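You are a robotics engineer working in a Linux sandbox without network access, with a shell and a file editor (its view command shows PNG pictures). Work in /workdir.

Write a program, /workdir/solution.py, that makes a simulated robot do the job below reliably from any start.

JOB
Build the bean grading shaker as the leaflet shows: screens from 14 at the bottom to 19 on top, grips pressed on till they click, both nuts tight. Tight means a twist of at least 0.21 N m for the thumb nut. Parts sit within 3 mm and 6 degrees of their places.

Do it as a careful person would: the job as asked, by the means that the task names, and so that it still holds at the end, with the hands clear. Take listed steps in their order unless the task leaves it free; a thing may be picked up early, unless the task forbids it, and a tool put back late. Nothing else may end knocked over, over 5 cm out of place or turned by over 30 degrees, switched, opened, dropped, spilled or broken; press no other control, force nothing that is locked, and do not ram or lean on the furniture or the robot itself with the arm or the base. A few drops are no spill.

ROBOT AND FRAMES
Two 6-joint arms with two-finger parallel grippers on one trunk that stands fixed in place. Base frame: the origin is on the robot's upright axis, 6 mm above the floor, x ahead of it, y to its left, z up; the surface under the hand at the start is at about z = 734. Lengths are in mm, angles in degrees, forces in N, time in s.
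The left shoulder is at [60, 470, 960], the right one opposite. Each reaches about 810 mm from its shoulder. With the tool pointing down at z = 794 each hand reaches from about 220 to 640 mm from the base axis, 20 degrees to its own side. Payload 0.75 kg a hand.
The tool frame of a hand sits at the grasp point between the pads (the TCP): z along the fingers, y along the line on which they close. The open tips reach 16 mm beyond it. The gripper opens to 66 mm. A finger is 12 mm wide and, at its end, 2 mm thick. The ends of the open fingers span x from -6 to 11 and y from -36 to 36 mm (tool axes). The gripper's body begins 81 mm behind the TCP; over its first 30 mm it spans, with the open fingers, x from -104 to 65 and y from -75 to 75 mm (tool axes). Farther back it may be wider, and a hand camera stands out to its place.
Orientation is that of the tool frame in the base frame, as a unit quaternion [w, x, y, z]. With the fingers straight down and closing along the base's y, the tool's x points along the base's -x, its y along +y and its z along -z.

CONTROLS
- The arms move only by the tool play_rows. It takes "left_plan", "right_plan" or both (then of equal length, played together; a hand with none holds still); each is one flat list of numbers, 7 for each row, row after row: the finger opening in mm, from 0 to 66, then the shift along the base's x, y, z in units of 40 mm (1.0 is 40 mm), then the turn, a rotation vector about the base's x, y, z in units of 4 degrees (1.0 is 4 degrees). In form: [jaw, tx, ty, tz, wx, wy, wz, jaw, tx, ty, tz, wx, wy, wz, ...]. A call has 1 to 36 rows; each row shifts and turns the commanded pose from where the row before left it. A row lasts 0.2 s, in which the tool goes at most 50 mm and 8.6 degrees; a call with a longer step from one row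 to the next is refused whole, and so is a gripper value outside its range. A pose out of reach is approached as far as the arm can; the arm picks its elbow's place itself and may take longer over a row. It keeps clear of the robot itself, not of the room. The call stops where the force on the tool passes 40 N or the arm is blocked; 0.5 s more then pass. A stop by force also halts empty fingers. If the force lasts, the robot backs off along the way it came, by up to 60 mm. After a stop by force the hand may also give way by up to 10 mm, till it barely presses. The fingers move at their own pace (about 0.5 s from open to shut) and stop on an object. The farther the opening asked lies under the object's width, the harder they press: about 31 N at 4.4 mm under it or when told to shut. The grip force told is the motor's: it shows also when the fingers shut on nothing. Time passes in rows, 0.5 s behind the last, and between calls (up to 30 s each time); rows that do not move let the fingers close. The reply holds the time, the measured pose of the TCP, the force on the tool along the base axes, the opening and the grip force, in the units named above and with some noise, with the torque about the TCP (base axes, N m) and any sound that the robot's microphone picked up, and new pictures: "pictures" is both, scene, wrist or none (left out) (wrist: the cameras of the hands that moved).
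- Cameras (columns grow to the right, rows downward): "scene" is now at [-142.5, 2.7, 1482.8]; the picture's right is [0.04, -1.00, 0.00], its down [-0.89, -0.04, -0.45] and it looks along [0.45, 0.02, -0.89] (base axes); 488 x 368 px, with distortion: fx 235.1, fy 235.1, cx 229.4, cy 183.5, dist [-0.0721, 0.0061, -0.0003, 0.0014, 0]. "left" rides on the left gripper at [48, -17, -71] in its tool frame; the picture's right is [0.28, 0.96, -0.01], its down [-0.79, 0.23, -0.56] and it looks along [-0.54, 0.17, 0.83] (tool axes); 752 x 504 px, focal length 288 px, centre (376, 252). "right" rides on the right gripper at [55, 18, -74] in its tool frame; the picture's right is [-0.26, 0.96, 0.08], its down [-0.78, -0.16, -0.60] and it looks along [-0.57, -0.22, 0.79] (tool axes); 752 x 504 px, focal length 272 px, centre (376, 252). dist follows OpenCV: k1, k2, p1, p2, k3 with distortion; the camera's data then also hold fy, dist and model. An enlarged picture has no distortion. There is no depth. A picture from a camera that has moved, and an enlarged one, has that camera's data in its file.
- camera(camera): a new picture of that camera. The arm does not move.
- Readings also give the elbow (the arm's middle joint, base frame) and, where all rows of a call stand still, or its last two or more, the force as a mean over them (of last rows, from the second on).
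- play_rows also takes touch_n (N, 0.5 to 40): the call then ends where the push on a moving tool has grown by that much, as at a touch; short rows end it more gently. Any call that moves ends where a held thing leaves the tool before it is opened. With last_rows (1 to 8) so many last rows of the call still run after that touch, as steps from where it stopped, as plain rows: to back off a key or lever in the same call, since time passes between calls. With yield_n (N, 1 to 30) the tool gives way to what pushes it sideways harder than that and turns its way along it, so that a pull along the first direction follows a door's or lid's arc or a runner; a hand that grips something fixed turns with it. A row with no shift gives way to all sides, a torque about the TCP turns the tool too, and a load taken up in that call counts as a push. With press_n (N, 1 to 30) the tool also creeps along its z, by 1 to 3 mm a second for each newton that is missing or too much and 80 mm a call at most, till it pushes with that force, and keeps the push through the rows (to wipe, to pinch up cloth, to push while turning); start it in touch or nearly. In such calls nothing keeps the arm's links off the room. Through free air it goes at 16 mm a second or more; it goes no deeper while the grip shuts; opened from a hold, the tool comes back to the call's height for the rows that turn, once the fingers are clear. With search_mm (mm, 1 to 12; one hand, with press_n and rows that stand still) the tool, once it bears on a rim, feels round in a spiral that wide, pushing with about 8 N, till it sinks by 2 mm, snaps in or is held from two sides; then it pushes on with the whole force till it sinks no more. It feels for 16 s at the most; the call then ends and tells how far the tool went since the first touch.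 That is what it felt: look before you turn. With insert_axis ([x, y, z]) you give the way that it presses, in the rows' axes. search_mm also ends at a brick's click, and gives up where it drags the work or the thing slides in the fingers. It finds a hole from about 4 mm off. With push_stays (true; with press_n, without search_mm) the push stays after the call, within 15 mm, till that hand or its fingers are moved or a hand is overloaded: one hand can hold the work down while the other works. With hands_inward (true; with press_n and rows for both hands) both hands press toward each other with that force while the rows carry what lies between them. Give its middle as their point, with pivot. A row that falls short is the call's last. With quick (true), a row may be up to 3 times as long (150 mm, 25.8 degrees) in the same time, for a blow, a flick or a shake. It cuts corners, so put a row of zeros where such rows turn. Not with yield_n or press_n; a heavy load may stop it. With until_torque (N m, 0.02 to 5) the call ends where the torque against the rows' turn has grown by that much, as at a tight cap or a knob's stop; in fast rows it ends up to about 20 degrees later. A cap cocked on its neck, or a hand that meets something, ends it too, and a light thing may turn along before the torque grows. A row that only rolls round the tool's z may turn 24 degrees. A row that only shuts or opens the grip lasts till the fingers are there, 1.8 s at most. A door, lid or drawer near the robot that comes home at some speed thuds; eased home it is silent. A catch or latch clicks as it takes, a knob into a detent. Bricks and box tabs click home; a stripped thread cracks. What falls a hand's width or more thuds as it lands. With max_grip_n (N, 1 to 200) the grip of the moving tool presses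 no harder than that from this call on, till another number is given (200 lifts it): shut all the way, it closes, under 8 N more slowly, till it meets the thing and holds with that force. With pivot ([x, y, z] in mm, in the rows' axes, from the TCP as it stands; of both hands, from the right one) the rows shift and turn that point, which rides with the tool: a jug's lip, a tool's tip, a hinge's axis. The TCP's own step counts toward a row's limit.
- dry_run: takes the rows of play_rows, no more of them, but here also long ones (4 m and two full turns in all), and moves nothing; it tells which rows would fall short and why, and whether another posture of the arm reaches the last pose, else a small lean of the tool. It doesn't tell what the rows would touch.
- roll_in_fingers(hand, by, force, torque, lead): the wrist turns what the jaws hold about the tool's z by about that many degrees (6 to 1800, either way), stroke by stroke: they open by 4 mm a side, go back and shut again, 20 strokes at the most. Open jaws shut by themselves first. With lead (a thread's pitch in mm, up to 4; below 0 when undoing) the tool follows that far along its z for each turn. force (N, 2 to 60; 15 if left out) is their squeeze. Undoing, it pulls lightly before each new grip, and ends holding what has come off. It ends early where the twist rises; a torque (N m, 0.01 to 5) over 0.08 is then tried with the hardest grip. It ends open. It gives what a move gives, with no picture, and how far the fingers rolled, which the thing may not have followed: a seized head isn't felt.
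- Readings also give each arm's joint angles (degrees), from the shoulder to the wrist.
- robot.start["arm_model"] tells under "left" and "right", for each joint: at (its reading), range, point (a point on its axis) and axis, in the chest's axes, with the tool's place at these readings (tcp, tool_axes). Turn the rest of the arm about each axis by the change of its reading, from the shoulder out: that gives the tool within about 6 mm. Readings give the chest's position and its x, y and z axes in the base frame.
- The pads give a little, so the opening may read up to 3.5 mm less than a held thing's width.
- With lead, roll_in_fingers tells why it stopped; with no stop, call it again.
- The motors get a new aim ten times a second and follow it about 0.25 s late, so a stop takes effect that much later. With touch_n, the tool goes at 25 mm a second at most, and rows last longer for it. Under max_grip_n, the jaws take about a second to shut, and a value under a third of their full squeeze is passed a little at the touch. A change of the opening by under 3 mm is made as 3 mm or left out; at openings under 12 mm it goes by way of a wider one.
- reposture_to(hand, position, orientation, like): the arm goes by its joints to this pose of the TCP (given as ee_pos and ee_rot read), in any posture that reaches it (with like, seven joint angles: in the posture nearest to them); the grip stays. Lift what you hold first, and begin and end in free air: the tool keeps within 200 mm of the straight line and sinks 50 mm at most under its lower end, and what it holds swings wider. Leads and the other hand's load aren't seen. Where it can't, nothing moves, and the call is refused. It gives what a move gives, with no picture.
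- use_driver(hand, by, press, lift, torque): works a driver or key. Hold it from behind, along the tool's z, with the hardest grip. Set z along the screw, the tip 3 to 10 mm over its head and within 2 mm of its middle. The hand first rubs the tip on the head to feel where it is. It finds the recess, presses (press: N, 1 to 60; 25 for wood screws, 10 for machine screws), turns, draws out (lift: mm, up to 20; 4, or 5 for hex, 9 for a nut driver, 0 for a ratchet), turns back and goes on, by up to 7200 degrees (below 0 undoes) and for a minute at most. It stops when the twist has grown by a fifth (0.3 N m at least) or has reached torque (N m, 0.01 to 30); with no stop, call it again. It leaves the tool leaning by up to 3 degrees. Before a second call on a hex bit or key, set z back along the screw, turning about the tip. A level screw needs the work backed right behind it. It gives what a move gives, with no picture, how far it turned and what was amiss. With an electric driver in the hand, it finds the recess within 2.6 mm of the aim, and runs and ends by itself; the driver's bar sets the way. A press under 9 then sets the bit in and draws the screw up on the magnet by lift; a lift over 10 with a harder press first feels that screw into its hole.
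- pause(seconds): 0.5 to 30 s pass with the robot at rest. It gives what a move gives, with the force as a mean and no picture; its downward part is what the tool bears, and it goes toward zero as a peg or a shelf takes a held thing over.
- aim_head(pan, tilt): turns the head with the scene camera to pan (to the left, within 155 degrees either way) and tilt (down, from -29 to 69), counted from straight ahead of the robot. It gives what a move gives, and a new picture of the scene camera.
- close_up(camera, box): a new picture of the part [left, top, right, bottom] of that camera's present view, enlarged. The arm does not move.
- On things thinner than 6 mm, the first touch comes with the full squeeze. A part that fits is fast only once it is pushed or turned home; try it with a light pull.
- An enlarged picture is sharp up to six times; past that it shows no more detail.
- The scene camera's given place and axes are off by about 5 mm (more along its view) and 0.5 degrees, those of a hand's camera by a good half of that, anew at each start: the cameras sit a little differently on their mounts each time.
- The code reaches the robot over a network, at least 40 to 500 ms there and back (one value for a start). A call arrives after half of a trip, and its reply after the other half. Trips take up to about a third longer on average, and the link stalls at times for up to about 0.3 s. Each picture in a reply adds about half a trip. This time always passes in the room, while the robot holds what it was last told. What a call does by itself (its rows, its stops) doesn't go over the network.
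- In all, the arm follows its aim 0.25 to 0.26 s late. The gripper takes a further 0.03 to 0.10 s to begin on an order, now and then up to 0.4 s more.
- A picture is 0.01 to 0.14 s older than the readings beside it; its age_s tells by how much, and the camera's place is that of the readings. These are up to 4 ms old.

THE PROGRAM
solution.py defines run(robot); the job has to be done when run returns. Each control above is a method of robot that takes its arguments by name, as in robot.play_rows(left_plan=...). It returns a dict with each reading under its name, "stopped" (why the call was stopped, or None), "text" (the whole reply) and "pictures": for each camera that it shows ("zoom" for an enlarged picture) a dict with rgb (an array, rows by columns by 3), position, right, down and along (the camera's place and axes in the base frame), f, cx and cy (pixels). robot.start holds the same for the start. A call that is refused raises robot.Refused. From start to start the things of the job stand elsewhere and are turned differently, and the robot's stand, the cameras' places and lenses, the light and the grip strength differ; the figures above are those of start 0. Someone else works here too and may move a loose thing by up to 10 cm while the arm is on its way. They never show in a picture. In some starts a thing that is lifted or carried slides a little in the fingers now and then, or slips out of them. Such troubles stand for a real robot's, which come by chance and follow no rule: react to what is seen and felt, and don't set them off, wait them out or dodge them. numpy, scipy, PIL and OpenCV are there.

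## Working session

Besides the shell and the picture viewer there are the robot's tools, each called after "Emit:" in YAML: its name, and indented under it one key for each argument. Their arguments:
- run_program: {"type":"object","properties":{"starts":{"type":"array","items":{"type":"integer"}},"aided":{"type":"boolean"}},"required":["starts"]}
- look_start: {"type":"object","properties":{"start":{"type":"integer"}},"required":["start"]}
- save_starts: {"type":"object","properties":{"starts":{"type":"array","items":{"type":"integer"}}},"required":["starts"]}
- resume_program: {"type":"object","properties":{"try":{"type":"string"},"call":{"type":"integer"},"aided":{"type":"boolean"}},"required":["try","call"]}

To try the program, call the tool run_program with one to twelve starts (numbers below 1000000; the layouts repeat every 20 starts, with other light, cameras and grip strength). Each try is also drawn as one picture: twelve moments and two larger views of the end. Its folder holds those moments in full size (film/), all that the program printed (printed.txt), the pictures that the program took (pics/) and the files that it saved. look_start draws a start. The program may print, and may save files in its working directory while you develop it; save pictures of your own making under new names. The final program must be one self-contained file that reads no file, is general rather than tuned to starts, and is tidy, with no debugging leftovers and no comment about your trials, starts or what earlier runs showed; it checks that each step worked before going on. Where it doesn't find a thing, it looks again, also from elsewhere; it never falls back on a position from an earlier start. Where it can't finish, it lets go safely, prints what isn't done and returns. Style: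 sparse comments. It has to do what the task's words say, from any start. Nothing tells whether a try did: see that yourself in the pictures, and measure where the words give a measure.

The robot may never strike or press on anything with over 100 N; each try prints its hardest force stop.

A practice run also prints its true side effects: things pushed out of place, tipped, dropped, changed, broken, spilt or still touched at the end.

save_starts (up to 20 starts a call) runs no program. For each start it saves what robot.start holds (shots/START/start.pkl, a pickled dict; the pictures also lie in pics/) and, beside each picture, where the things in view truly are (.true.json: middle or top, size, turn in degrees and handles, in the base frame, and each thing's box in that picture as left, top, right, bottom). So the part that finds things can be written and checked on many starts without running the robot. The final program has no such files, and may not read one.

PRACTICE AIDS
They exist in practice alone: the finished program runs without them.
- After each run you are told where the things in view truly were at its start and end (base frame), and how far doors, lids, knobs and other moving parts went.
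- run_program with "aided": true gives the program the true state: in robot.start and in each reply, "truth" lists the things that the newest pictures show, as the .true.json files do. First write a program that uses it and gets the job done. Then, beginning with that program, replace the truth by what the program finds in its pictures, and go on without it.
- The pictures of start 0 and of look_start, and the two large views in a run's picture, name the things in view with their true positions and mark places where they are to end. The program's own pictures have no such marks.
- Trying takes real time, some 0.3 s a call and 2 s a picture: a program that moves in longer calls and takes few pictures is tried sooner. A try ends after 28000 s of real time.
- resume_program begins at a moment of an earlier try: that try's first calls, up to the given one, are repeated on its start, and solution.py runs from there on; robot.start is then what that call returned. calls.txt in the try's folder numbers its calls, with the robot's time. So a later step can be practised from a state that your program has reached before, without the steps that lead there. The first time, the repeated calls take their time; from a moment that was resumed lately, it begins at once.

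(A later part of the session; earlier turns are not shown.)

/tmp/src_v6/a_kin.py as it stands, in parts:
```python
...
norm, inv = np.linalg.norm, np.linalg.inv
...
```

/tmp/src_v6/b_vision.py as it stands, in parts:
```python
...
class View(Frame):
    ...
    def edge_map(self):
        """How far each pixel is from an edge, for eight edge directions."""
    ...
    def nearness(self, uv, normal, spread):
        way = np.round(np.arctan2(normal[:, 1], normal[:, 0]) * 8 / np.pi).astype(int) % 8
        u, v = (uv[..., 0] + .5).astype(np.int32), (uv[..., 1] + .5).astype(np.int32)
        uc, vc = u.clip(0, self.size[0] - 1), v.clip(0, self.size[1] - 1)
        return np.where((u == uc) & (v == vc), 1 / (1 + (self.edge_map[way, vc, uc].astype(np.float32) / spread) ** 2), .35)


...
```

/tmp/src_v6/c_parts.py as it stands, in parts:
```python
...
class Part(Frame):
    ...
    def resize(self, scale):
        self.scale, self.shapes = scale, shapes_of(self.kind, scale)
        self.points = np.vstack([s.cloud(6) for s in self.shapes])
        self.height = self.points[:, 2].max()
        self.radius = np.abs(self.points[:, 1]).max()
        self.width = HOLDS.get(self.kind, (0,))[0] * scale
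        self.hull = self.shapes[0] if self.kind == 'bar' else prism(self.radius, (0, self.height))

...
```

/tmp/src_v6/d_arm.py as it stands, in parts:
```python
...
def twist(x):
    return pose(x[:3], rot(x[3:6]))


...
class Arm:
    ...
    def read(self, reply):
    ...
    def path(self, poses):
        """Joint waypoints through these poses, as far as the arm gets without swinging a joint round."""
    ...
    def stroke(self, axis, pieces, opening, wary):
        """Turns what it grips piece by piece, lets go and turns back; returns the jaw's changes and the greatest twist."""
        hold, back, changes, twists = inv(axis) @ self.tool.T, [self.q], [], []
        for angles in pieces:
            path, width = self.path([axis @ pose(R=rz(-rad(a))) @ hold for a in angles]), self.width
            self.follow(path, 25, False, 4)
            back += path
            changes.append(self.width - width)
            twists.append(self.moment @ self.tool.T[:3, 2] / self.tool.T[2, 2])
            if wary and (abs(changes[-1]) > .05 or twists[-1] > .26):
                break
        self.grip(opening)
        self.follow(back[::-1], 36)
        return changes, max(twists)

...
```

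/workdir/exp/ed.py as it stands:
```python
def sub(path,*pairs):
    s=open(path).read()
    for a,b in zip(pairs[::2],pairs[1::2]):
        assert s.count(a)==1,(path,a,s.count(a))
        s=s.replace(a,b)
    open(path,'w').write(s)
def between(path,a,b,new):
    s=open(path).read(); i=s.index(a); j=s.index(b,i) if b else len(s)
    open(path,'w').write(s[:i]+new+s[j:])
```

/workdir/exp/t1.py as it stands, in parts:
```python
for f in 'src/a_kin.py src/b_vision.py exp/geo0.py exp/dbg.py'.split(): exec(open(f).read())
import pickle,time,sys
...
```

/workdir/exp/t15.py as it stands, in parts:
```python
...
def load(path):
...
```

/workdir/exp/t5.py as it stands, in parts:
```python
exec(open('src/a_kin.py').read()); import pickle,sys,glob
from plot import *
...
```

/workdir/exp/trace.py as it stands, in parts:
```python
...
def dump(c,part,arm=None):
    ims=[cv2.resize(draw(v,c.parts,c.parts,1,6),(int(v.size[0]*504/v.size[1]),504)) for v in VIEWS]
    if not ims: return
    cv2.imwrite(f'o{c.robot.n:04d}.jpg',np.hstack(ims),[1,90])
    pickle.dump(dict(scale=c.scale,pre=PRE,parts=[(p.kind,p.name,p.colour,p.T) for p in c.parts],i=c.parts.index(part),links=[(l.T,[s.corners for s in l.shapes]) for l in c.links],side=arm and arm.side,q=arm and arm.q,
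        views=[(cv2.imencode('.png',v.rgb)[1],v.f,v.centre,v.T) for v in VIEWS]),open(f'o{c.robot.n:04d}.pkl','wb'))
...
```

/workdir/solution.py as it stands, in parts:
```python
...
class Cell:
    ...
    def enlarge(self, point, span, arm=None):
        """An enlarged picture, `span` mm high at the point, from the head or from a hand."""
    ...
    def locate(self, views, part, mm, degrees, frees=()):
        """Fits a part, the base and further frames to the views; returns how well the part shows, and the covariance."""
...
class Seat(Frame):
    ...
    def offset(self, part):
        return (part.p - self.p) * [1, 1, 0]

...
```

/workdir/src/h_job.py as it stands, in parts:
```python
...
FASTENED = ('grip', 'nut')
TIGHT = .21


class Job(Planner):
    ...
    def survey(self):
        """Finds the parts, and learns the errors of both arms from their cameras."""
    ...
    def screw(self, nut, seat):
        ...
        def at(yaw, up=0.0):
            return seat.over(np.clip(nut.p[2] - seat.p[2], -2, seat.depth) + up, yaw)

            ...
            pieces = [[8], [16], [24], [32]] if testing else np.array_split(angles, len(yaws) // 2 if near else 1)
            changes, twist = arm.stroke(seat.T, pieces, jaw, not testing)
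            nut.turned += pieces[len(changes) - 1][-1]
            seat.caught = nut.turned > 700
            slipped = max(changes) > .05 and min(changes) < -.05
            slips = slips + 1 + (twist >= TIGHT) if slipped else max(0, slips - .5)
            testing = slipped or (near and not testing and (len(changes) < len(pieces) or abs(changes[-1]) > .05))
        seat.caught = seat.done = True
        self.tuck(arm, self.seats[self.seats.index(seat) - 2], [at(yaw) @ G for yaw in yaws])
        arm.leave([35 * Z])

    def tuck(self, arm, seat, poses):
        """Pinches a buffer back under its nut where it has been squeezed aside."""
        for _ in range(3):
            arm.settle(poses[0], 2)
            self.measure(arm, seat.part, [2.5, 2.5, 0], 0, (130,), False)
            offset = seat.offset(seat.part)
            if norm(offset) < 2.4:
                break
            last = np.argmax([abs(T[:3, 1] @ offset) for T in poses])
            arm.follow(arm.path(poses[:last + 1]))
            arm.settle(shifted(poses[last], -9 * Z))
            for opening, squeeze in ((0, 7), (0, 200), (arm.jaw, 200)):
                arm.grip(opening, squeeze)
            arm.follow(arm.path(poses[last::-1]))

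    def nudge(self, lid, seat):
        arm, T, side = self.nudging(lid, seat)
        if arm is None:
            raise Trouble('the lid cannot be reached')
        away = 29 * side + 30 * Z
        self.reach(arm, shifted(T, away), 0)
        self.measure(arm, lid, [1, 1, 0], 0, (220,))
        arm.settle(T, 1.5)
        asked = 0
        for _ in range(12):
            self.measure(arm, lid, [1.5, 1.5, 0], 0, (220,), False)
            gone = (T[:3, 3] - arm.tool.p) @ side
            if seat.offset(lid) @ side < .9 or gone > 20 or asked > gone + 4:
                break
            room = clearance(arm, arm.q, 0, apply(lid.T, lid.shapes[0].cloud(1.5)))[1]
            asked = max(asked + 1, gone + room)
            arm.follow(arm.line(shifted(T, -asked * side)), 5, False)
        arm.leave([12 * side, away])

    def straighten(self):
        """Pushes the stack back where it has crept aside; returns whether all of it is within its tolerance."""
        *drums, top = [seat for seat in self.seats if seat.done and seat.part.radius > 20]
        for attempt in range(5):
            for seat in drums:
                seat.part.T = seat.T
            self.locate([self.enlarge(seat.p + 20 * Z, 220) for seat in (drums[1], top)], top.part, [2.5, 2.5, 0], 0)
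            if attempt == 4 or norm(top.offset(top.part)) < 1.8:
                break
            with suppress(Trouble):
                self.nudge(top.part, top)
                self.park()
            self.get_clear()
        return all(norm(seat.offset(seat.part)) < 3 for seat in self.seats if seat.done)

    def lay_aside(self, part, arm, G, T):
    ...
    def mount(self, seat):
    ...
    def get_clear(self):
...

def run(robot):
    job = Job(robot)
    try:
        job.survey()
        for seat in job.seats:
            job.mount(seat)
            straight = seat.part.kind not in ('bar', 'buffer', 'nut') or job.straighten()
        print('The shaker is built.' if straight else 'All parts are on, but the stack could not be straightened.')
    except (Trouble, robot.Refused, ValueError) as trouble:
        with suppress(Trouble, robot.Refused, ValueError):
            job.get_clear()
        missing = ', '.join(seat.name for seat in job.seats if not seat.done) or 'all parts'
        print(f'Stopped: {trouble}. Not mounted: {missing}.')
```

Emit:
resume_program:
  try: "031_start32"
  call: 1133
  aided: true

```text
start 32: the program ran to its end; ended at 2208 s after 46 calls; force stops 0; side effects: none; picture: runs/033_start32/film.png
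truly, at the start (base frame, mm): catch pan middle [369.0, 100.0, 758.0], turned -73.0 degrees; blue grading screen middle [599.0, 156.0, 758.0], turned -78.0 degrees; red grading screen middle [580.0, -354.0, 758.0], turned -91.0 degrees; yellow grading screen middle [490.0, 118.0, 758.0], turned -68.0 degrees; green grading screen middle [649.0, -108.0, 758.0], turned -63.0 degrees; black grading screen middle [428.0, 242.0, 758.0], turned -50.0 degrees; white grading screen middle [651.0, -240.0, 758.0], turned -108.0 degrees; shaker lid middle [463.0, -298.0, 756.0], turned -84.0 degrees; clamp bar middle [386.0, -45.0, 755.0], turned 93.0 degrees; rubber buffer middle [591.0, -26.0, 748.0], turned -86.0 degrees; rubber buffer middle [537.0, -218.0, 748.0], turned 107.0 degrees; thumb nut middle [521.0, 345.0, 748.0], turned -8.0 degrees; shaker grip middle [308.0, 265.0, 755.0], turned 18.0 degrees; thumb nut middle [702.0, -403.0, 748.0], turned 4.0 degrees; shaker grip middle [507.0, -426.0, 755.0], turned -77.0 degrees; stirring paddle middle [294.0, 333.0, 768.0], turned -94.0 degrees
truly, at the end (base frame, mm): catch pan middle [532.0, -216.0, 776.0], turned -125.0 degrees; blue grading screen middle [532.0, -215.0, 802.0], turned 109.0 degrees; red grading screen middle [532.0, -214.0, 829.0], turned -46.0 degrees; yellow grading screen middle [532.0, -214.0, 855.0], turned -3.0 degrees; green grading screen middle [533.0, -213.0, 882.0], turned -114.0 degrees; black grading screen middle [533.0, -213.0, 908.0], turned 68.0 degrees; white grading screen middle [534.0, -213.0, 935.0], turned -124.0 degrees; shaker lid middle [534.0, -214.0, 959.0], turned 153.0 degrees; clamp bar middle [532.0, -216.0, 982.0], turned 103.0 degrees; rubber buffer middle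 [550.0, -277.0, 996.0], turned -146.0 degrees; rubber buffer middle [518.0, -154.0, 996.0], turned 65.0 degrees; thumb nut middle [517.0, -154.0, 1011.0], turned 47.0 degrees; shaker grip middle [510.0, -121.0, 782.0], turned 108.0 degrees; thumb nut middle [546.0, -280.0, 1013.0], turned -44.0 degrees; shaker grip middle [554.0, -313.0, 782.0], turned 140.0 degrees; shaker base middle [532.0, -217.0, 878.0], turned -77.0 degrees
1.0 ['SEAT', '[3.6 2.3 0]', '[0 0]'] [550 -277 996] yaw -146.0 tilt 1 [546 -279 1013] yaw -84.0 tilt 0
1.0 ['SEAT', '[3.5 2.2 0]', '[0 0]'] [550 -277 996] yaw -146.0 tilt 2 [546 -279 1013] yaw -84.0 tilt 0
1.0 ['SEAT', '[3.5 2.3 0]', '[0 0]'] [550 -277 996] yaw -146.0 tilt 2 [546 -279 1013] yaw -84.0 tilt 0
1.0 ['SEAT', '[3.5 2.3 0]', '[0 0]'] [550 -277 996] yaw -146.0 tilt 2 [546 -279 1013] yaw -84.0 tilt 0
([-0.3000000000000007, -0.09999999999999787, 0.0], np.float64(-0.13761068534692322))
1.0 ['SEAT', '[3.6 2.3 0]', '[0 0]'] [550 -277 996] yaw -146.0 tilt 2 [546 -280 1013] yaw -44.0 tilt 0
```

```bash
cd /workdir && cat > /tmp/p.py <<'E'
exec(open('exp/ed.py').read())
between('src/h_job.py','    def tuck(','    def nudge(','')
sub('src/h_job.py',
'''        self.tuck(arm, self.seats[self.seats.index(seat) - 2], [at(yaw) @ G for yaw in yaws])
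''','',
'''crept aside; returns whether all of it is within its tolerance."""''','''crept aside."""''',
'''        return all(norm(seat.offset(seat.part)) < 3 for seat in self.seats if seat.done)
''','''
    def misplaced(self):
        for seat in self.seats:
            if seat.name == 'buffer':
                self.locate([self.enlarge(seat.p, 130)], seat.part, [2, 2, 0], 0)
        return [seat.name for seat in self.seats if norm(seat.offset(seat.part)) > TOLERANCE]
''',
'TIGHT = .21\n','TIGHT, TOLERANCE = .21, 3\n')
between('src/h_job.py','def run(robot):',None,'''def run(robot):
    job = Job(robot)
    try:
        job.survey()
        for seat in job.seats:
            job.mount(seat)
            if seat.part.kind in ('bar', 'buffer', 'nut'):
                job.straighten()
        off = ', '.join(job.misplaced())
        print(f'All parts are on, but these sit over {TOLERANCE} mm off: {off}.' if off else 'The shaker is built.')
    except Exception as trouble:
        with suppress(Exception):
            job.get_clear()
        missing = ', '.join(seat.name for seat in job.seats if not seat.done) if job.seats else 'all parts'
        print(f'Stopped: {trouble}. Not mounted: {missing or "nothing"}.')
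''')
sub('src/b_vision.py','''        return np.where((u == uc) & (v == vc), 1 / (1 + (self.edge_map[way, vc, uc].astype(np.float32) / spread) ** 2), .35)
''','''        distance = self.edge_map[way, vc, uc].astype(np.float32)
        return np.where((u == uc) & (v == vc), 1 / (1 + (distance / spread) ** 2), .35)
''')
sub('src/d_arm.py','''lets go and turns back; returns the jaw's changes and the greatest twist."""''','''lets go and turns back; returns the jaw's changes and the top twist."""''')
s=open('src/a_kin.py').read()
open('src/a_kin.py','w').write('"""Builds the bean grading shaker: grips, pan, screens 14 to 19, lid, clamp bar, buffers and thumb nuts."""\n'+s)
E
python3 /tmp/p.py; cat src/*.py > solution.py; python3 -m py_compile solution.py; python3 -m pyflakes solution.py 2>&1 | head; grep -n "#" solution.py | grep -v -- "-----"; grep -n "open(\|pickle\|print(" solution.py; wc solution.py; cp -r src /tmp/src_v7; sed -n '/def straighten/,/def lay_aside/p' solution.py; free -m
```

```text
python3.13: No module named pyflakes
504:TABLE = 738.0  # The work frame is laid through the table top; each arm's place in it is measured.
512:# Points that show a part's own colour, and points that are much darker.
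524:# The width between the pads, and how high over a part's foot the fingertips stay.
534:        self.squeeze = 5 if kind == 'buffer' else 200  # A hard grip pinches the rubber's bore shut.
599:# Spread of the joint offsets, the sag, the camera's mount and the shoulder's place against the work.
738:                self.aim = self.other.aim = None  # A stop resets the commanded poses of both arms.
1662:                # The cameras are least sure along the head's line of sight, so later tries zigzag that way.
1731:            for squeeze in (7, 200):  # A soft first touch keeps the stack from being jolted.
1735:            # A long slip would roll the nut out of the fingers, so near the end the strokes go in pieces.
1920:        print(f'All parts are on, but these sit over {TOLERANCE} mm off: {off}.' if off else 'The shaker is built.')
1925:        print(f'Stopped: {trouble}. Not mounted: {missing or "nothing"}.')
 1925 12007 91451 solution.py
    def straighten(self):
        """Pushes the stack back where it has crept aside."""
        *drums, top = [seat for seat in self.seats if seat.done and seat.part.radius > 20]
        for attempt in range(5):
            for seat in drums:
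                seat.part.T = seat.T
            self.locate([self.enlarge(seat.p + 20 * Z, 220) for seat in (drums[1], top)], top.part, [2.5, 2.5, 0], 0)
            if attempt == 4 or norm(top.offset(top.part)) < 1.8:
                break
            with suppress(Trouble):
                self.nudge(top.part, top)
                self.park()
            self.get_clear()

    def misplaced(self):
        for seat in self.seats:
            if seat.name == 'buffer':
                self.locate([self.enlarge(seat.p, 130)], seat.part, [2, 2, 0], 0)
        return [seat.name for seat in self.seats if norm(seat.offset(seat.part)) > TOLERANCE]

    def lay_aside(self, part, arm, G, T):
               total        used        free      shared  buff/cache   available
Mem:            3984         351        3634          13         244        3632
Swap:              0           0           0
```

Emit:
run_program:
  starts: [60,61,62,67,68,71]

```text
start 60: the program ran to its end; ended at 1206 s after 987 calls; force stops 1, the hardest at 40 N; side effects: sc base tipped; picture: runs/034_start60/film.png
truly, at the start (base frame, mm): catch pan middle [294.0, -318.0, 752.0], turned -164.0 degrees; blue grading screen middle [619.0, 103.0, 752.0], turned -118.0 degrees; red grading screen middle [392.0, -402.0, 752.0], turned -101.0 degrees; yellow grading screen middle [597.0, -71.0, 752.0], turned -127.0 degrees; green grading screen middle [574.0, -216.0, 752.0], turned -89.0 degrees; black grading screen middle [487.0, 224.0, 752.0], turned -119.0 degrees; white grading screen middle [543.0, -340.0, 752.0], turned -98.0 degrees; shaker lid middle [402.0, 89.0, 750.0], turned -110.0 degrees; clamp bar middle [362.0, -72.0, 749.0], turned -104.0 degrees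; rubber buffer middle [490.0, 97.0, 742.0], turned -22.0 degrees; rubber buffer middle [604.0, -433.0, 742.0], turned 111.0 degrees; thumb nut middle [609.0, 256.0, 742.0], turned -86.0 degrees; shaker grip middle [392.0, 248.0, 749.0], turned -11.0 degrees; thumb nut middle [556.0, -497.0, 742.0], turned -180.0 degrees; shaker grip middle [409.0, -496.0, 749.0], turned -127.0 degrees; wooden ribs middle [359.0, -69.0, 738.0], turned -97.0 degrees
truly, at the end (base frame, mm): catch pan middle [433.0, -35.0, 783.0], turned -113.0 degrees; blue grading screen middle [464.0, -50.0, 783.0], turned -110.0 degrees; red grading screen middle [497.0, -61.0, 783.0], turned -111.0 degrees; yellow grading screen middle [536.0, -64.0, 783.0], turned 66.0 degrees; green grading screen middle [562.0, -74.0, 783.0], turned 67.0 degrees; black grading screen middle [586.0, -110.0, 783.0], turned -115.0 degrees; white grading screen middle [611.0, -122.0, 783.0], turned -115.0 degrees; shaker lid middle [658.0, -143.0, 760.0], turned -32.0 degrees; clamp bar middle [690.0, -115.0, 741.0], turned -98.0 degrees; rubber buffer middle [604.0, -433.0, 742.0], turned 111.0 degrees; thumb nut middle [609.0, 256.0, 742.0], turned -86.0 degrees; shaker grip middle [458.0, 63.0, 789.0], turned 74.0 degrees; thumb nut middle [556.0, -497.0, 742.0], turned -180.0 degrees; shaker grip middle [387.0, -131.0, 789.0], turned -109.0 degrees; sweeper brush middle [412.0, 391.0, 755.0], turned -133.0 degrees; stirring paddle middle [478.0, 533.0, 759.0], turned -140.0 degrees
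Stopped: the clamp bar could not be mounted: the clamp bar cannot be reached. Not mounted: clamp bar, buffer, buffer, thumb nut, thumb nut.

start 61: the program ran to its end; ended at 1833 s after 1142 calls; force stops 0; side effects: none; picture: runs/034_start61/film.png
truly, at the start (base frame, mm): catch pan middle [358.0, -210.0, 747.0], turned -59.0 degrees; blue grading screen middle [548.0, 178.0, 747.0], turned -112.0 degrees; red grading screen middle [521.0, -380.0, 747.0], turned -34.0 degrees; yellow grading screen middle [598.0, 74.0, 747.0], turned -91.0 degrees; green grading screen middle [577.0, -87.0, 747.0], turned 79.0 degrees; black grading screen middle [427.0, 285.0, 747.0], turned -80.0 degrees; white grading screen middle [506.0, -251.0, 747.0], turned -117.0 degrees; shaker lid middle [310.0, 224.0, 745.0], turned -103.0 degrees; clamp bar middle [324.0, -58.0, 745.0], turned 98.0 degrees; rubber buffer middle [561.0, 361.0, 738.0], turned -115.0 degrees; rubber buffer middle [642.0, -202.0, 738.0], turned -4.0 degrees; thumb nut middle [468.0, 153.0, 738.0], turned -22.0 degrees; shaker grip middle [306.0, 340.0, 745.0], turned 112.0 degrees; thumb nut middle [648.0, -322.0, 738.0], turned 26.0 degrees; shaker grip middle [318.0, -370.0, 745.0], turned 30.0 degrees; stirring paddle middle [413.0, 390.0, 756.0], turned -80.0 degrees
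truly, at the end (base frame, mm): catch pan middle [429.0, -26.0, 765.0], turned 37.0 degrees; blue grading screen middle [428.0, -27.0, 791.0], turned -35.0 degrees; red grading screen middle [429.0, -26.0, 817.0], turned -7.0 degrees; yellow grading screen middle [429.0, -25.0, 843.0], turned -52.0 degrees; green grading screen middle [429.0, -24.0, 869.0], turned 34.0 degrees; black grading screen middle [429.0, -24.0, 895.0], turned -149.0 degrees; white grading screen middle [429.0, -24.0, 921.0], turned -176.0 degrees; shaker lid middle [429.0, -25.0, 945.0], turned 54.0 degrees; clamp bar middle [428.0, -25.0, 968.0], turned 91.0 degrees; rubber buffer middle [426.0, 37.0, 981.0], turned 126.0 degrees; rubber buffer middle [430.0, -88.0, 981.0], turned 13.0 degrees; thumb nut middle [426.0, 38.0, 996.0], turned 71.0 degrees; shaker grip middle [425.0, 71.0, 771.0], turned 64.0 degrees; thumb nut middle [430.0, -89.0, 996.0], turned 136.0 degrees; shaker grip middle [431.0, -122.0, 771.0], turned -52.0 degrees; stirring paddle middle [378.0, 499.0, 756.0], turned -105.0 degrees
The shaker is built.

start 62: the program ran to its end; ended at 1829 s after 1037 calls; force stops 0; side effects: none; picture: runs/034_start62/film.png
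truly, at the start (base frame, mm): catch pan middle [314.0, -234.0, 755.0], turned 11.0 degrees; blue grading screen middle [552.0, 238.0, 755.0], turned -78.0 degrees; red grading screen middle [484.0, -313.0, 755.0], turned -146.0 degrees; yellow grading screen middle [541.0, 123.0, 755.0], turned -100.0 degrees; green grading screen middle [581.0, -45.0, 755.0], turned -104.0 degrees; black grading screen middle [436.0, 368.0, 755.0], turned 32.0 degrees; white grading screen middle [481.0, -175.0, 755.0], turned -83.0 degrees; shaker lid middle [313.0, 283.0, 753.0], turned 66.0 degrees; clamp bar middle [279.0, 24.0, 752.0], turned -98.0 degrees; rubber buffer middle [599.0, 322.0, 745.0], turned 106.0 degrees; rubber buffer middle [578.0, -197.0, 745.0], turned 134.0 degrees; thumb nut middle [572.0, 403.0, 745.0], turned -104.0 degrees; shaker grip middle [299.0, 427.0, 752.0], turned 49.0 degrees; thumb nut middle [616.0, -297.0, 745.0], turned -162.0 degrees; shaker grip middle [328.0, -339.0, 752.0], turned 18.0 degrees; shaker base middle [402.0, 31.0, 880.0], turned -89.0 degrees
truly, at the end (base frame, mm): catch pan middle [411.0, 25.0, 773.0], turned -92.0 degrees; blue grading screen middle [412.0, 25.0, 801.0], turned -69.0 degrees; red grading screen middle [412.0, 25.0, 829.0], turned 159.0 degrees; yellow grading screen middle [412.0, 25.0, 856.0], turned 0.0 degrees; green grading screen middle [412.0, 26.0, 884.0], turned -160.0 degrees; black grading screen middle [412.0, 26.0, 911.0], turned -1.0 degrees; white grading screen middle [411.0, 26.0, 939.0], turned -139.0 degrees; shaker lid middle [411.0, 25.0, 964.0], turned -140.0 degrees; clamp bar middle [410.0, 25.0, 988.0], turned -94.0 degrees; rubber buffer middle [415.0, 93.0, 1003.0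], turned 11.0 degrees; rubber buffer middle [405.0, -41.0, 1003.0], turned -174.0 degrees; thumb nut middle [415.0, 92.0, 1018.0], turned -124.0 degrees; shaker grip middle [418.0, 128.0, 779.0], turned 44.0 degrees; thumb nut middle [406.0, -41.0, 1018.0], turned -64.0 degrees; shaker grip middle [404.0, -76.0, 779.0], turned -59.0 degrees; stirring paddle middle [287.0, 498.0, 765.0], turned -50.0 degrees
The shaker is built.

start 67: the program ran to its end; ended at 1863 s after 1054 calls; force stops 0; side effects: none; picture: runs/034_start67/film.png
truly, at the start (base frame, mm): catch pan middle [288.0, -174.0, 749.0], turned -90.0 degrees; blue grading screen middle [497.0, 228.0, 749.0], turned -119.0 degrees; red grading screen middle [454.0, -285.0, 749.0], turned -100.0 degrees; yellow grading screen middle [690.0, 180.0, 749.0], turned 173.0 degrees; green grading screen middle [554.0, 19.0, 749.0], turned -87.0 degrees; black grading screen middle [535.0, 341.0, 749.0], turned -106.0 degrees; white grading screen middle [553.0, -193.0, 749.0], turned -104.0 degrees; shaker lid middle [355.0, 267.0, 747.0], turned -81.0 degrees; clamp bar middle [308.0, 62.0, 745.0], turned -95.0 degrees; rubber buffer middle [617.0, 391.0, 739.0], turned 98.0 degrees; rubber buffer middle [438.0, -133.0, 739.0], turned -173.0 degrees; thumb nut middle [627.0, 321.0, 739.0], turned 121.0 degrees; shaker grip middle [429.0, 351.0, 746.0], turned -163.0 degrees; thumb nut middle [563.0, -306.0, 739.0], turned 128.0 degrees; shaker grip middle [302.0, -294.0, 746.0], turned 3.0 degrees; shaker base middle [423.0, 39.0, 875.0], turned -97.0 degrees
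truly, at the end (base frame, mm): catch pan middle [438.0, 31.0, 768.0], turned -19.0 degrees; blue grading screen middle [439.0, 31.0, 795.0], turned -86.0 degrees; red grading screen middle [438.0, 30.0, 823.0], turned 166.0 degrees; yellow grading screen middle [438.0, 30.0, 851.0], turned -173.0 degrees; green grading screen middle [439.0, 30.0, 878.0], turned -2.0 degrees; black grading screen middle [439.0, 30.0, 906.0], turned -144.0 degrees; white grading screen middle [438.0, 29.0, 934.0], turned -168.0 degrees; shaker lid middle [438.0, 30.0, 959.0], turned 65.0 degrees; clamp bar middle [438.0, 30.0, 983.0], turned -101.0 degrees; rubber buffer middle [451.0, 95.0, 998.0], turned 16.0 degrees; rubber buffer middle [425.0, -37.0, 998.0], turned 114.0 degrees; thumb nut middle [451.0, 96.0, 1014.0], turned -108.0 degrees; shaker grip middle [458.0, 131.0, 774.0], turned 50.0 degrees; thumb nut middle [425.0, -36.0, 1014.0], turned -51.0 degrees; shaker grip middle [419.0, -71.0, 774.0], turned -48.0 degrees; stirring paddle middle [365.0, 505.0, 755.0], turned -102.0 degrees
The shaker is built.

start 68: the program ran to its end; ended at 2168 s after 1183 calls; force stops 0; side effects: none; picture: runs/034_start68/film.png
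truly, at the start (base frame, mm): catch pan middle [325.0, -92.0, 752.0], turned -21.0 degrees; blue grading screen middle [563.0, 214.0, 752.0], turned -66.0 degrees; red grading screen middle [362.0, -238.0, 752.0], turned -89.0 degrees; yellow grading screen middle [687.0, 195.0, 752.0], turned -7.0 degrees; green grading screen middle [616.0, -54.0, 752.0], turned -125.0 degrees; black grading screen middle [528.0, 343.0, 752.0], turned 92.0 degrees; white grading screen middle [497.0, -214.0, 752.0], turned -100.0 degrees; shaker lid middle [351.0, 222.0, 750.0], turned -133.0 degrees; clamp bar middle [330.0, 93.0, 749.0], turned 85.0 degrees; rubber buffer middle [379.0, 89.0, 742.0], turned -21.0 degrees; rubber buffer middle [564.0, -345.0, 742.0], turned 90.0 degrees; thumb nut middle [689.0, 292.0, 742.0], turned 76.0 degrees; shaker grip middle [418.0, 351.0, 749.0], turned 25.0 degrees; thumb nut middle [514.0, -327.0, 742.0], turned -10.0 degrees; shaker grip middle [415.0, -347.0, 749.0], turned 18.0 degrees; shaker base middle [465.0, 11.0, 871.0], turned -97.0 degrees
truly, at the end (base frame, mm): catch pan middle [473.0, 9.0, 770.0], turned -11.0 degrees; blue grading screen middle [474.0, 8.0, 796.0], turned -83.0 degrees; red grading screen middle [475.0, 8.0, 822.0], turned -26.0 degrees; yellow grading screen middle [475.0, 9.0, 848.0], turned -1.0 degrees; green grading screen middle [475.0, 8.0, 875.0], turned 175.0 degrees; black grading screen middle [475.0, 9.0, 901.0], turned 12.0 degrees; white grading screen middle [475.0, 9.0, 927.0], turned -180.0 degrees; shaker lid middle [474.0, 8.0, 951.0], turned 13.0 degrees; clamp bar middle [474.0, 7.0, 974.0], turned 79.0 degrees; rubber buffer middle [486.0, 71.0, 988.0], turned -89.0 degrees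; rubber buffer middle [462.0, -55.0, 988.0], turned 62.0 degrees; thumb nut middle [486.0, 71.0, 1003.0], turned 68.0 degrees; shaker grip middle [492.0, 104.0, 775.0], turned 70.0 degrees; thumb nut middle [461.0, -54.0, 1003.0], turned -28.0 degrees; shaker grip middle [454.0, -88.0, 775.0], turned -104.0 degrees; stirring paddle middle [428.0, 427.0, 761.0], turned -116.0 degrees
The shaker is built.

start 71: the program ran to its end; ended at 1803 s after 1129 calls; force stops 2, the hardest at 40 N; side effects: none; picture: runs/034_start71/film.png
truly, at the start (base frame, mm): catch pan middle [346.0, 75.0, 753.0], turned -79.0 degrees; blue grading screen middle [585.0, 102.0, 753.0], turned -92.0 degrees; red grading screen middle [449.0, -451.0, 753.0], turned -75.0 degrees; yellow grading screen middle [589.0, -51.0, 753.0], turned -82.0 degrees; green grading screen middle [597.0, -200.0, 753.0], turned -64.0 degrees; black grading screen middle [413.0, 231.0, 753.0], turned -123.0 degrees; white grading screen middle [506.0, -334.0, 753.0], turned -112.0 degrees; shaker lid middle [356.0, -331.0, 751.0], turned -54.0 degrees; clamp bar middle [326.0, -149.0, 749.0], turned -122.0 degrees; rubber buffer middle [721.0, 226.0, 744.0], turned 14.0 degrees; thumb nut middle [580.0, 281.0, 744.0], turned -67.0 degrees; shaker grip middle [316.0, 236.0, 751.0], turned 20.0 degrees; thumb nut middle [598.0, -339.0, 744.0], turned 126.0 degrees; shaker grip middle [294.0, -395.0, 751.0], turned 20.0 degrees; shaker base middle [430.0, -138.0, 872.0], turned -97.0 degrees; wooden ribs middle [311.0, -135.0, 740.0], turned -82.0 degrees
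truly, at the end (base frame, mm): catch pan middle [431.0, -137.0, 771.0], turned -115.0 degrees; blue grading screen middle [431.0, -137.0, 797.0], turned -83.0 degrees; red grading screen middle [432.0, -137.0, 823.0], turned 3.0 degrees; yellow grading screen middle [432.0, -136.0, 849.0], turned -66.0 degrees; green grading screen middle [432.0, -136.0, 875.0], turned -137.0 degrees; black grading screen middle [431.0, -136.0, 901.0], turned 59.0 degrees; white grading screen middle [430.0, -136.0, 927.0], turned -39.0 degrees; shaker lid middle [430.0, -137.0, 951.0], turned 162.0 degrees; clamp bar middle [431.0, -136.0, 974.0], turned -97.0 degrees; rubber buffer middle [438.0, -74.0, 988.0], turned 16.0 degrees; rubber buffer middle [422.0, -200.0, 988.0], turned 131.0 degrees; thumb nut middle [438.0, -74.0, 1003.0], turned -175.0 degrees; shaker grip middle [442.0, -41.0, 776.0], turned 90.0 degrees; thumb nut middle [422.0, -200.0, 1003.0], turned 17.0 degrees; shaker grip middle [418.0, -233.0, 776.0], turned -61.0 degrees; stirring paddle middle [322.0, 498.0, 761.0], turned -86.0 degrees
The shaker is built.
```

View /workdir/runs/034_start60/film.png

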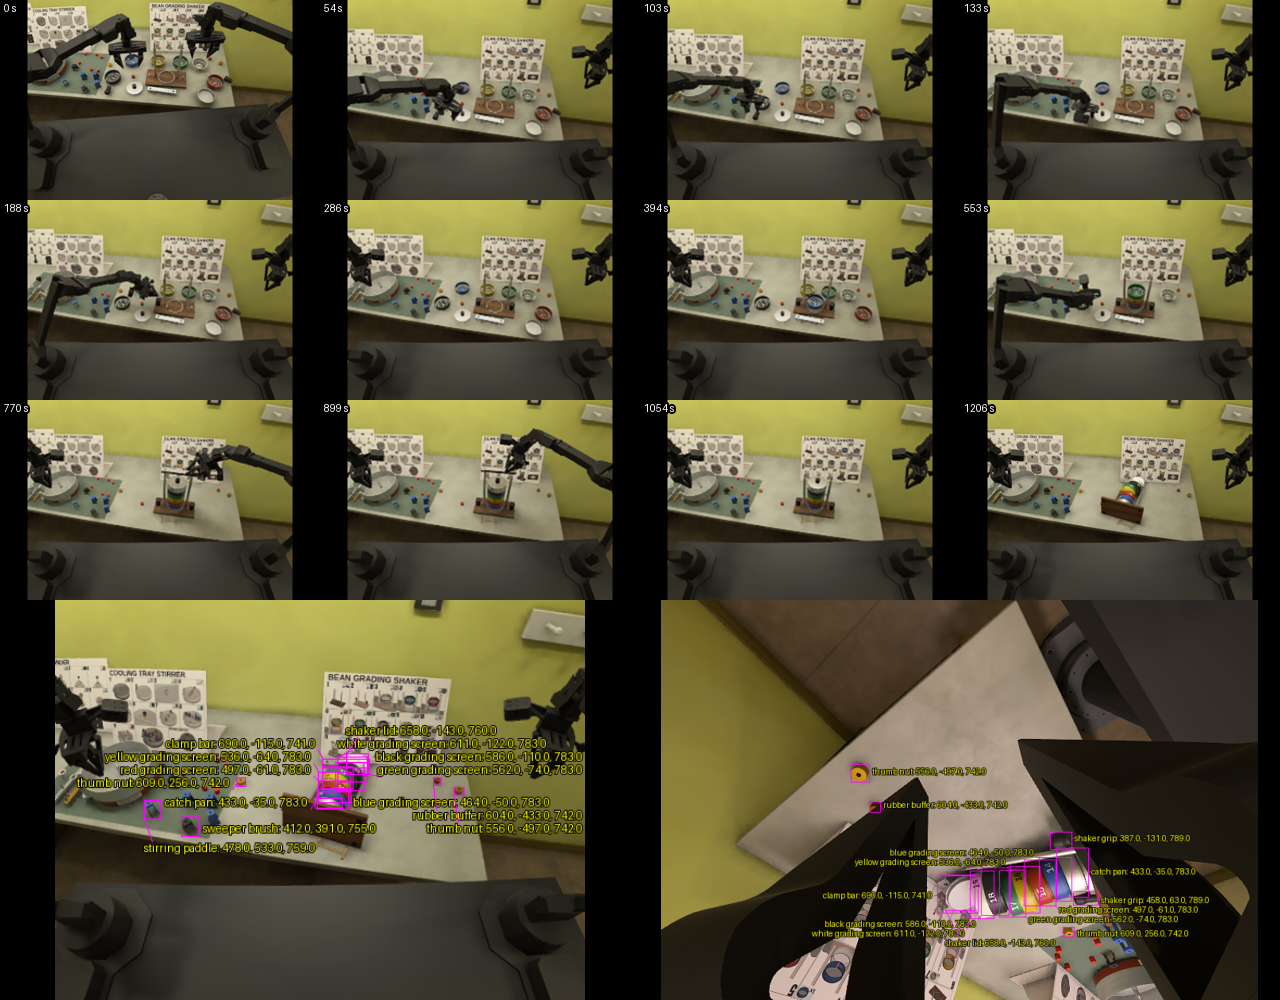

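```bash
cd /workdir; for s in 60 71; do echo == $s; awk '{c=($4=="play_rows")?"p":($4=="camera")?"C":($4=="close_up")?"z":($4=="reposture_to")?"R":"?"; if(c=="R"||NR%50==0) printf("[%d]",$1); printf("%s",c)}' runs/034_start$s/calls.txt; echo; grep -v "play_rows$\|camera$\|close_up$" runs/034_start$s/calls.txt | head; done; cat runs/034_start60/pics/300*.json | head -30
```

```text
== 60
[1]Rp[3]Rp?zzzzzzCpCpCpCpCpCpCpCpCpCpCpCpCppCpCCzpppppp[50]pppCppCpppppCpCpCppppppCpCzppCzppppCzppppCzppppppp[100]pzzzzzzpCpCppppppCppCpppppCpCCzpCppppppCpCzppCzppp[150]pppCzppppCzppppppzzzzzzpCpCppppppCpCzppCzppppCzppp[200]CzpppCzpppppzzzzzzzppCpCCzpppppppCppCzpppCzpppCzpp[250]ppppzzzzzzzpCpCppppppCpCzppCzpppCzppppppzzzzzzzpCp[300]CppppppppCppCzppCzppppCzppppppzzzzzzzpCpCppppppppC[350]ppCzppCzpppppCzppppppzzzzzzzpCpCCzpppppppCpCzppCzp[400]pppCzppppppzzzzzzzpCpCpppppppCppCzppCzpppCzppppppz[450]zzzzzzpCpCpppppppCpCzppCzppppppCzpppppzzzzzzzpCpCp[500]ppppppppCpCzppCzpppppCzppCzppppCzppCzppppCzppCzppp[550]ppCzppCzppppCzppCzppCzppCzpppppCzppCzpppCzpppCzppp[600]CzppppCppppppppzzzzzzpCpCppppppppCpCzppCzpppppCzpp[650]CzppppppCzppCzpppCzppCzppCzppCzppCzppCzppCzppCzppp[700]pCzppCzpppCzppCzppCzppppCppppppppzzzzzzpCpCppppppp[750]CpCzpCzpppppCzpppCzppCzppppCzppCzppppCzppCzpppCzpp[800]CzppCzppCzpppCzppCzppCzppCzppppCzppppCppppppppzzzz[850]zzpCpCppppppppCpCzppCzpppCzppCzpppppCzppCzpppCzppp[900]CzppCzpppCzppCzppppCzppCzpppCzppCzpppCzpppp[943]RpCCzpp[950]ppppppppzzzzzzzzzzzzzzzzzzzzzzzzzzzzzz
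1 0.8 s reposture_to
3 7.4 s reposture_to
5 13.2 s aim_head
943 1150.5 s reposture_to
== 71
[1]Rp[3]Rp?zzzzzzCpCpCpCpCpCpCpCpCpCpCpCppCppCppppppCpC[50]zppCzppppCzppppCzppppppppp[76]RppzzzzzzzppCzpppppppp[98]Rp[100]pzzzzzzzppCzpppppppzzzzzz[125]RpCpCpppppppCpCpppppCpCpC[150]ppppppCppCzppCzppppCzppppCzpppppppzzzzzzpCpCpppppp[200]pCpCzppCzppppCzppCzppppCzppCzpppCzppCzppppCzpppppp[250]zzzzzzzpCpCppppppppppCppCpppppCppCpCpppppppCpCzppC[300]zppppCzpppppzzzzzzzpCpCppppppCppCzppCzppppCzpppppp[350]zzzzzzzppCpCppppppppCpCpppppCppCpCpppppppCpCzppCzp[400]ppCzppppppzzzzzzzpCpCpppppppCppCzppCzppppCzppppppz[450]zzzzzzpCpCppppppCpCpppppCppCpCpppppppCpCzppCzpppCz[500]ppppppzzzzzzzpCpCppppppCpCzppCzpppCzppppppzzzzzzzp[550]CpCppppppppCppCzppCzpppppCzppppppzzzzzzzpCpCpppppp[600]CpCzppCzppppCzppCzppCzpppppCzppCzppppppCzppCzpppzz[650]zzzzzzzpCpCppppppppCpCzpCzzppppppppCzzpppzzzzzzzzz[700]pCpCpppppppCppCzppCzzppppppCzzpppzzzzzzzzzpCpCpppp[750]pppCpCzpCzzppppCzzppCzzppppppCzzppCzzppppppCzzpppp[800]pCzpCppppppCppppppCppppppCpppppppCpppppCpppppCpppp[850]pCpppppCpppppppCpppppppCpppppCppppppppppppCppppppp[900]ppppCpppppppppppppCpppppppppCppppppppppCpppppppppp[950]zzzzzzzzpCpCpppppppCpCzppCzzpppCzzppppCzpCpppppCpp[1000]ppppCpppppCpppppCpppppCpppppCppppppCpppppCpppppppp[1050]CpppppCppppppppppppppCppppppppppppppCppppppppppppC[1100]pppppppppCppppppppppzzzzzzzzzz
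1 0.8 s reposture_to
3 6.3 s reposture_to
5 12.3 s aim_head
76 138.5 s reposture_to
98 165.3 s reposture_to
125 201.0 s reposture_tocat: 'runs/034_start60/pics/300*.json': No such file or directory
```

```bash
cd /workdir && python3 - <<'E'
import cv2,glob,numpy as np,os
fs=sorted(glob.glob('runs/034_start60/pics/*.png'),key=lambda f:int(os.path.basename(f).split('_')[0]))
calls=[l.split() for l in open('runs/034_start60/calls.txt')]
pc=[int(c[0]) for c in calls if c[3] in('camera','close_up','aim_head')]
fs=[f for f in fs if not os.path.basename(f).startswith('000')]
print(len(fs),len(pc))
m=dict(zip(pc,fs)); import pickle; pickle.dump(m,open('/tmp/m60.pkl','wb'))
print([(k,os.path.basename(v)) for k,v in m.items() if 495<k<560])
ims=[]
for k in [k for k in m if 514<k<602 and 'zoom' in m[k]][:16]:
    im=cv2.imread(m[k])[90:270,110:380]; im=cv2.resize(im,None,fx=1.5,fy=1.5,interpolation=cv2.INTER_CUBIC); cv2.putText(im,str(k),(3,14),0,.5,(255,0,0),2); ims.append(im)
ims=ims[:16]+[0*ims[0]]*(16-len(ims))
cv2.imwrite('/tmp/m.jpg',np.vstack([np.hstack(ims[i:i+4]) for i in range(0,16,4)]))
E
```

```text
414 414
[(496, '539_right.png'), (498, '541_right.png'), (508, '551_right.png'), (510, '553_right.png'), (511, '554_zoom.png'), (514, '557_right.png'), (515, '558_zoom.png'), (521, '565_right.png'), (522, '566_zoom.png'), (525, '569_right.png'), (526, '570_zoom.png'), (531, '575_right.png'), (532, '576_zoom.png'), (535, '579_right.png'), (536, '580_zoom.png'), (541, '585_right.png'), (542, '586_zoom.png'), (545, '589_right.png'), (546, '590_zoom.png'), (552, '596_right.png'), (553, '597_zoom.png'), (556, '600_right.png'), (557, '601_zoom.png')]
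```

View /tmp/m.jpg

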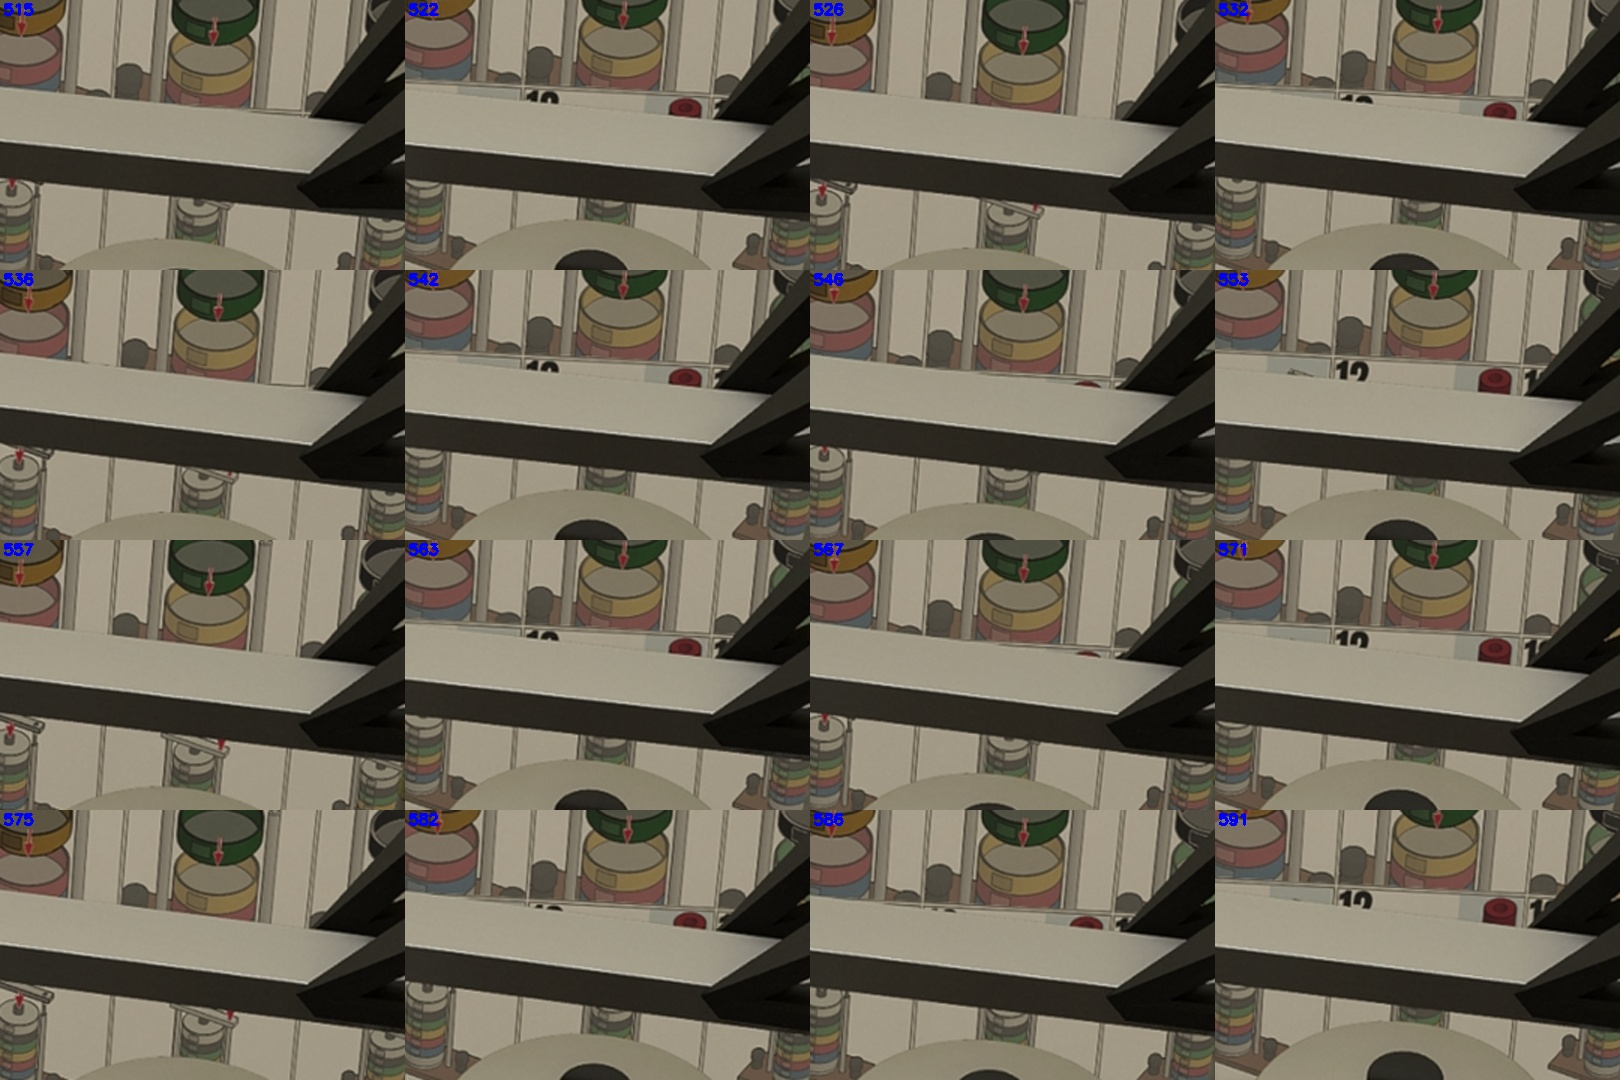

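```bash
cd /workdir && cat > /tmp/mm.py <<'E'
import cv2,glob,numpy as np,os,pickle,sys
m=pickle.load(open('/tmp/m60.pkl','rb'))
ims=[]
for k in map(int,sys.argv[1:]):
    z=cv2.imread(m[k]); h=cv2.imread(m[k-1]); z=cv2.resize(z,(int(z.shape[1]*504/z.shape[0]),504))
    im=np.hstack([z[130:430],h[60:360]]); cv2.putText(im,str(k),(3,14),0,.5,(255,0,0),2); ims.append(im)
cv2.imwrite('/tmp/m.jpg',np.vstack(ims))
E
python3 /tmp/mm.py 522 532 542 553 563
```

```text
(no output)
```

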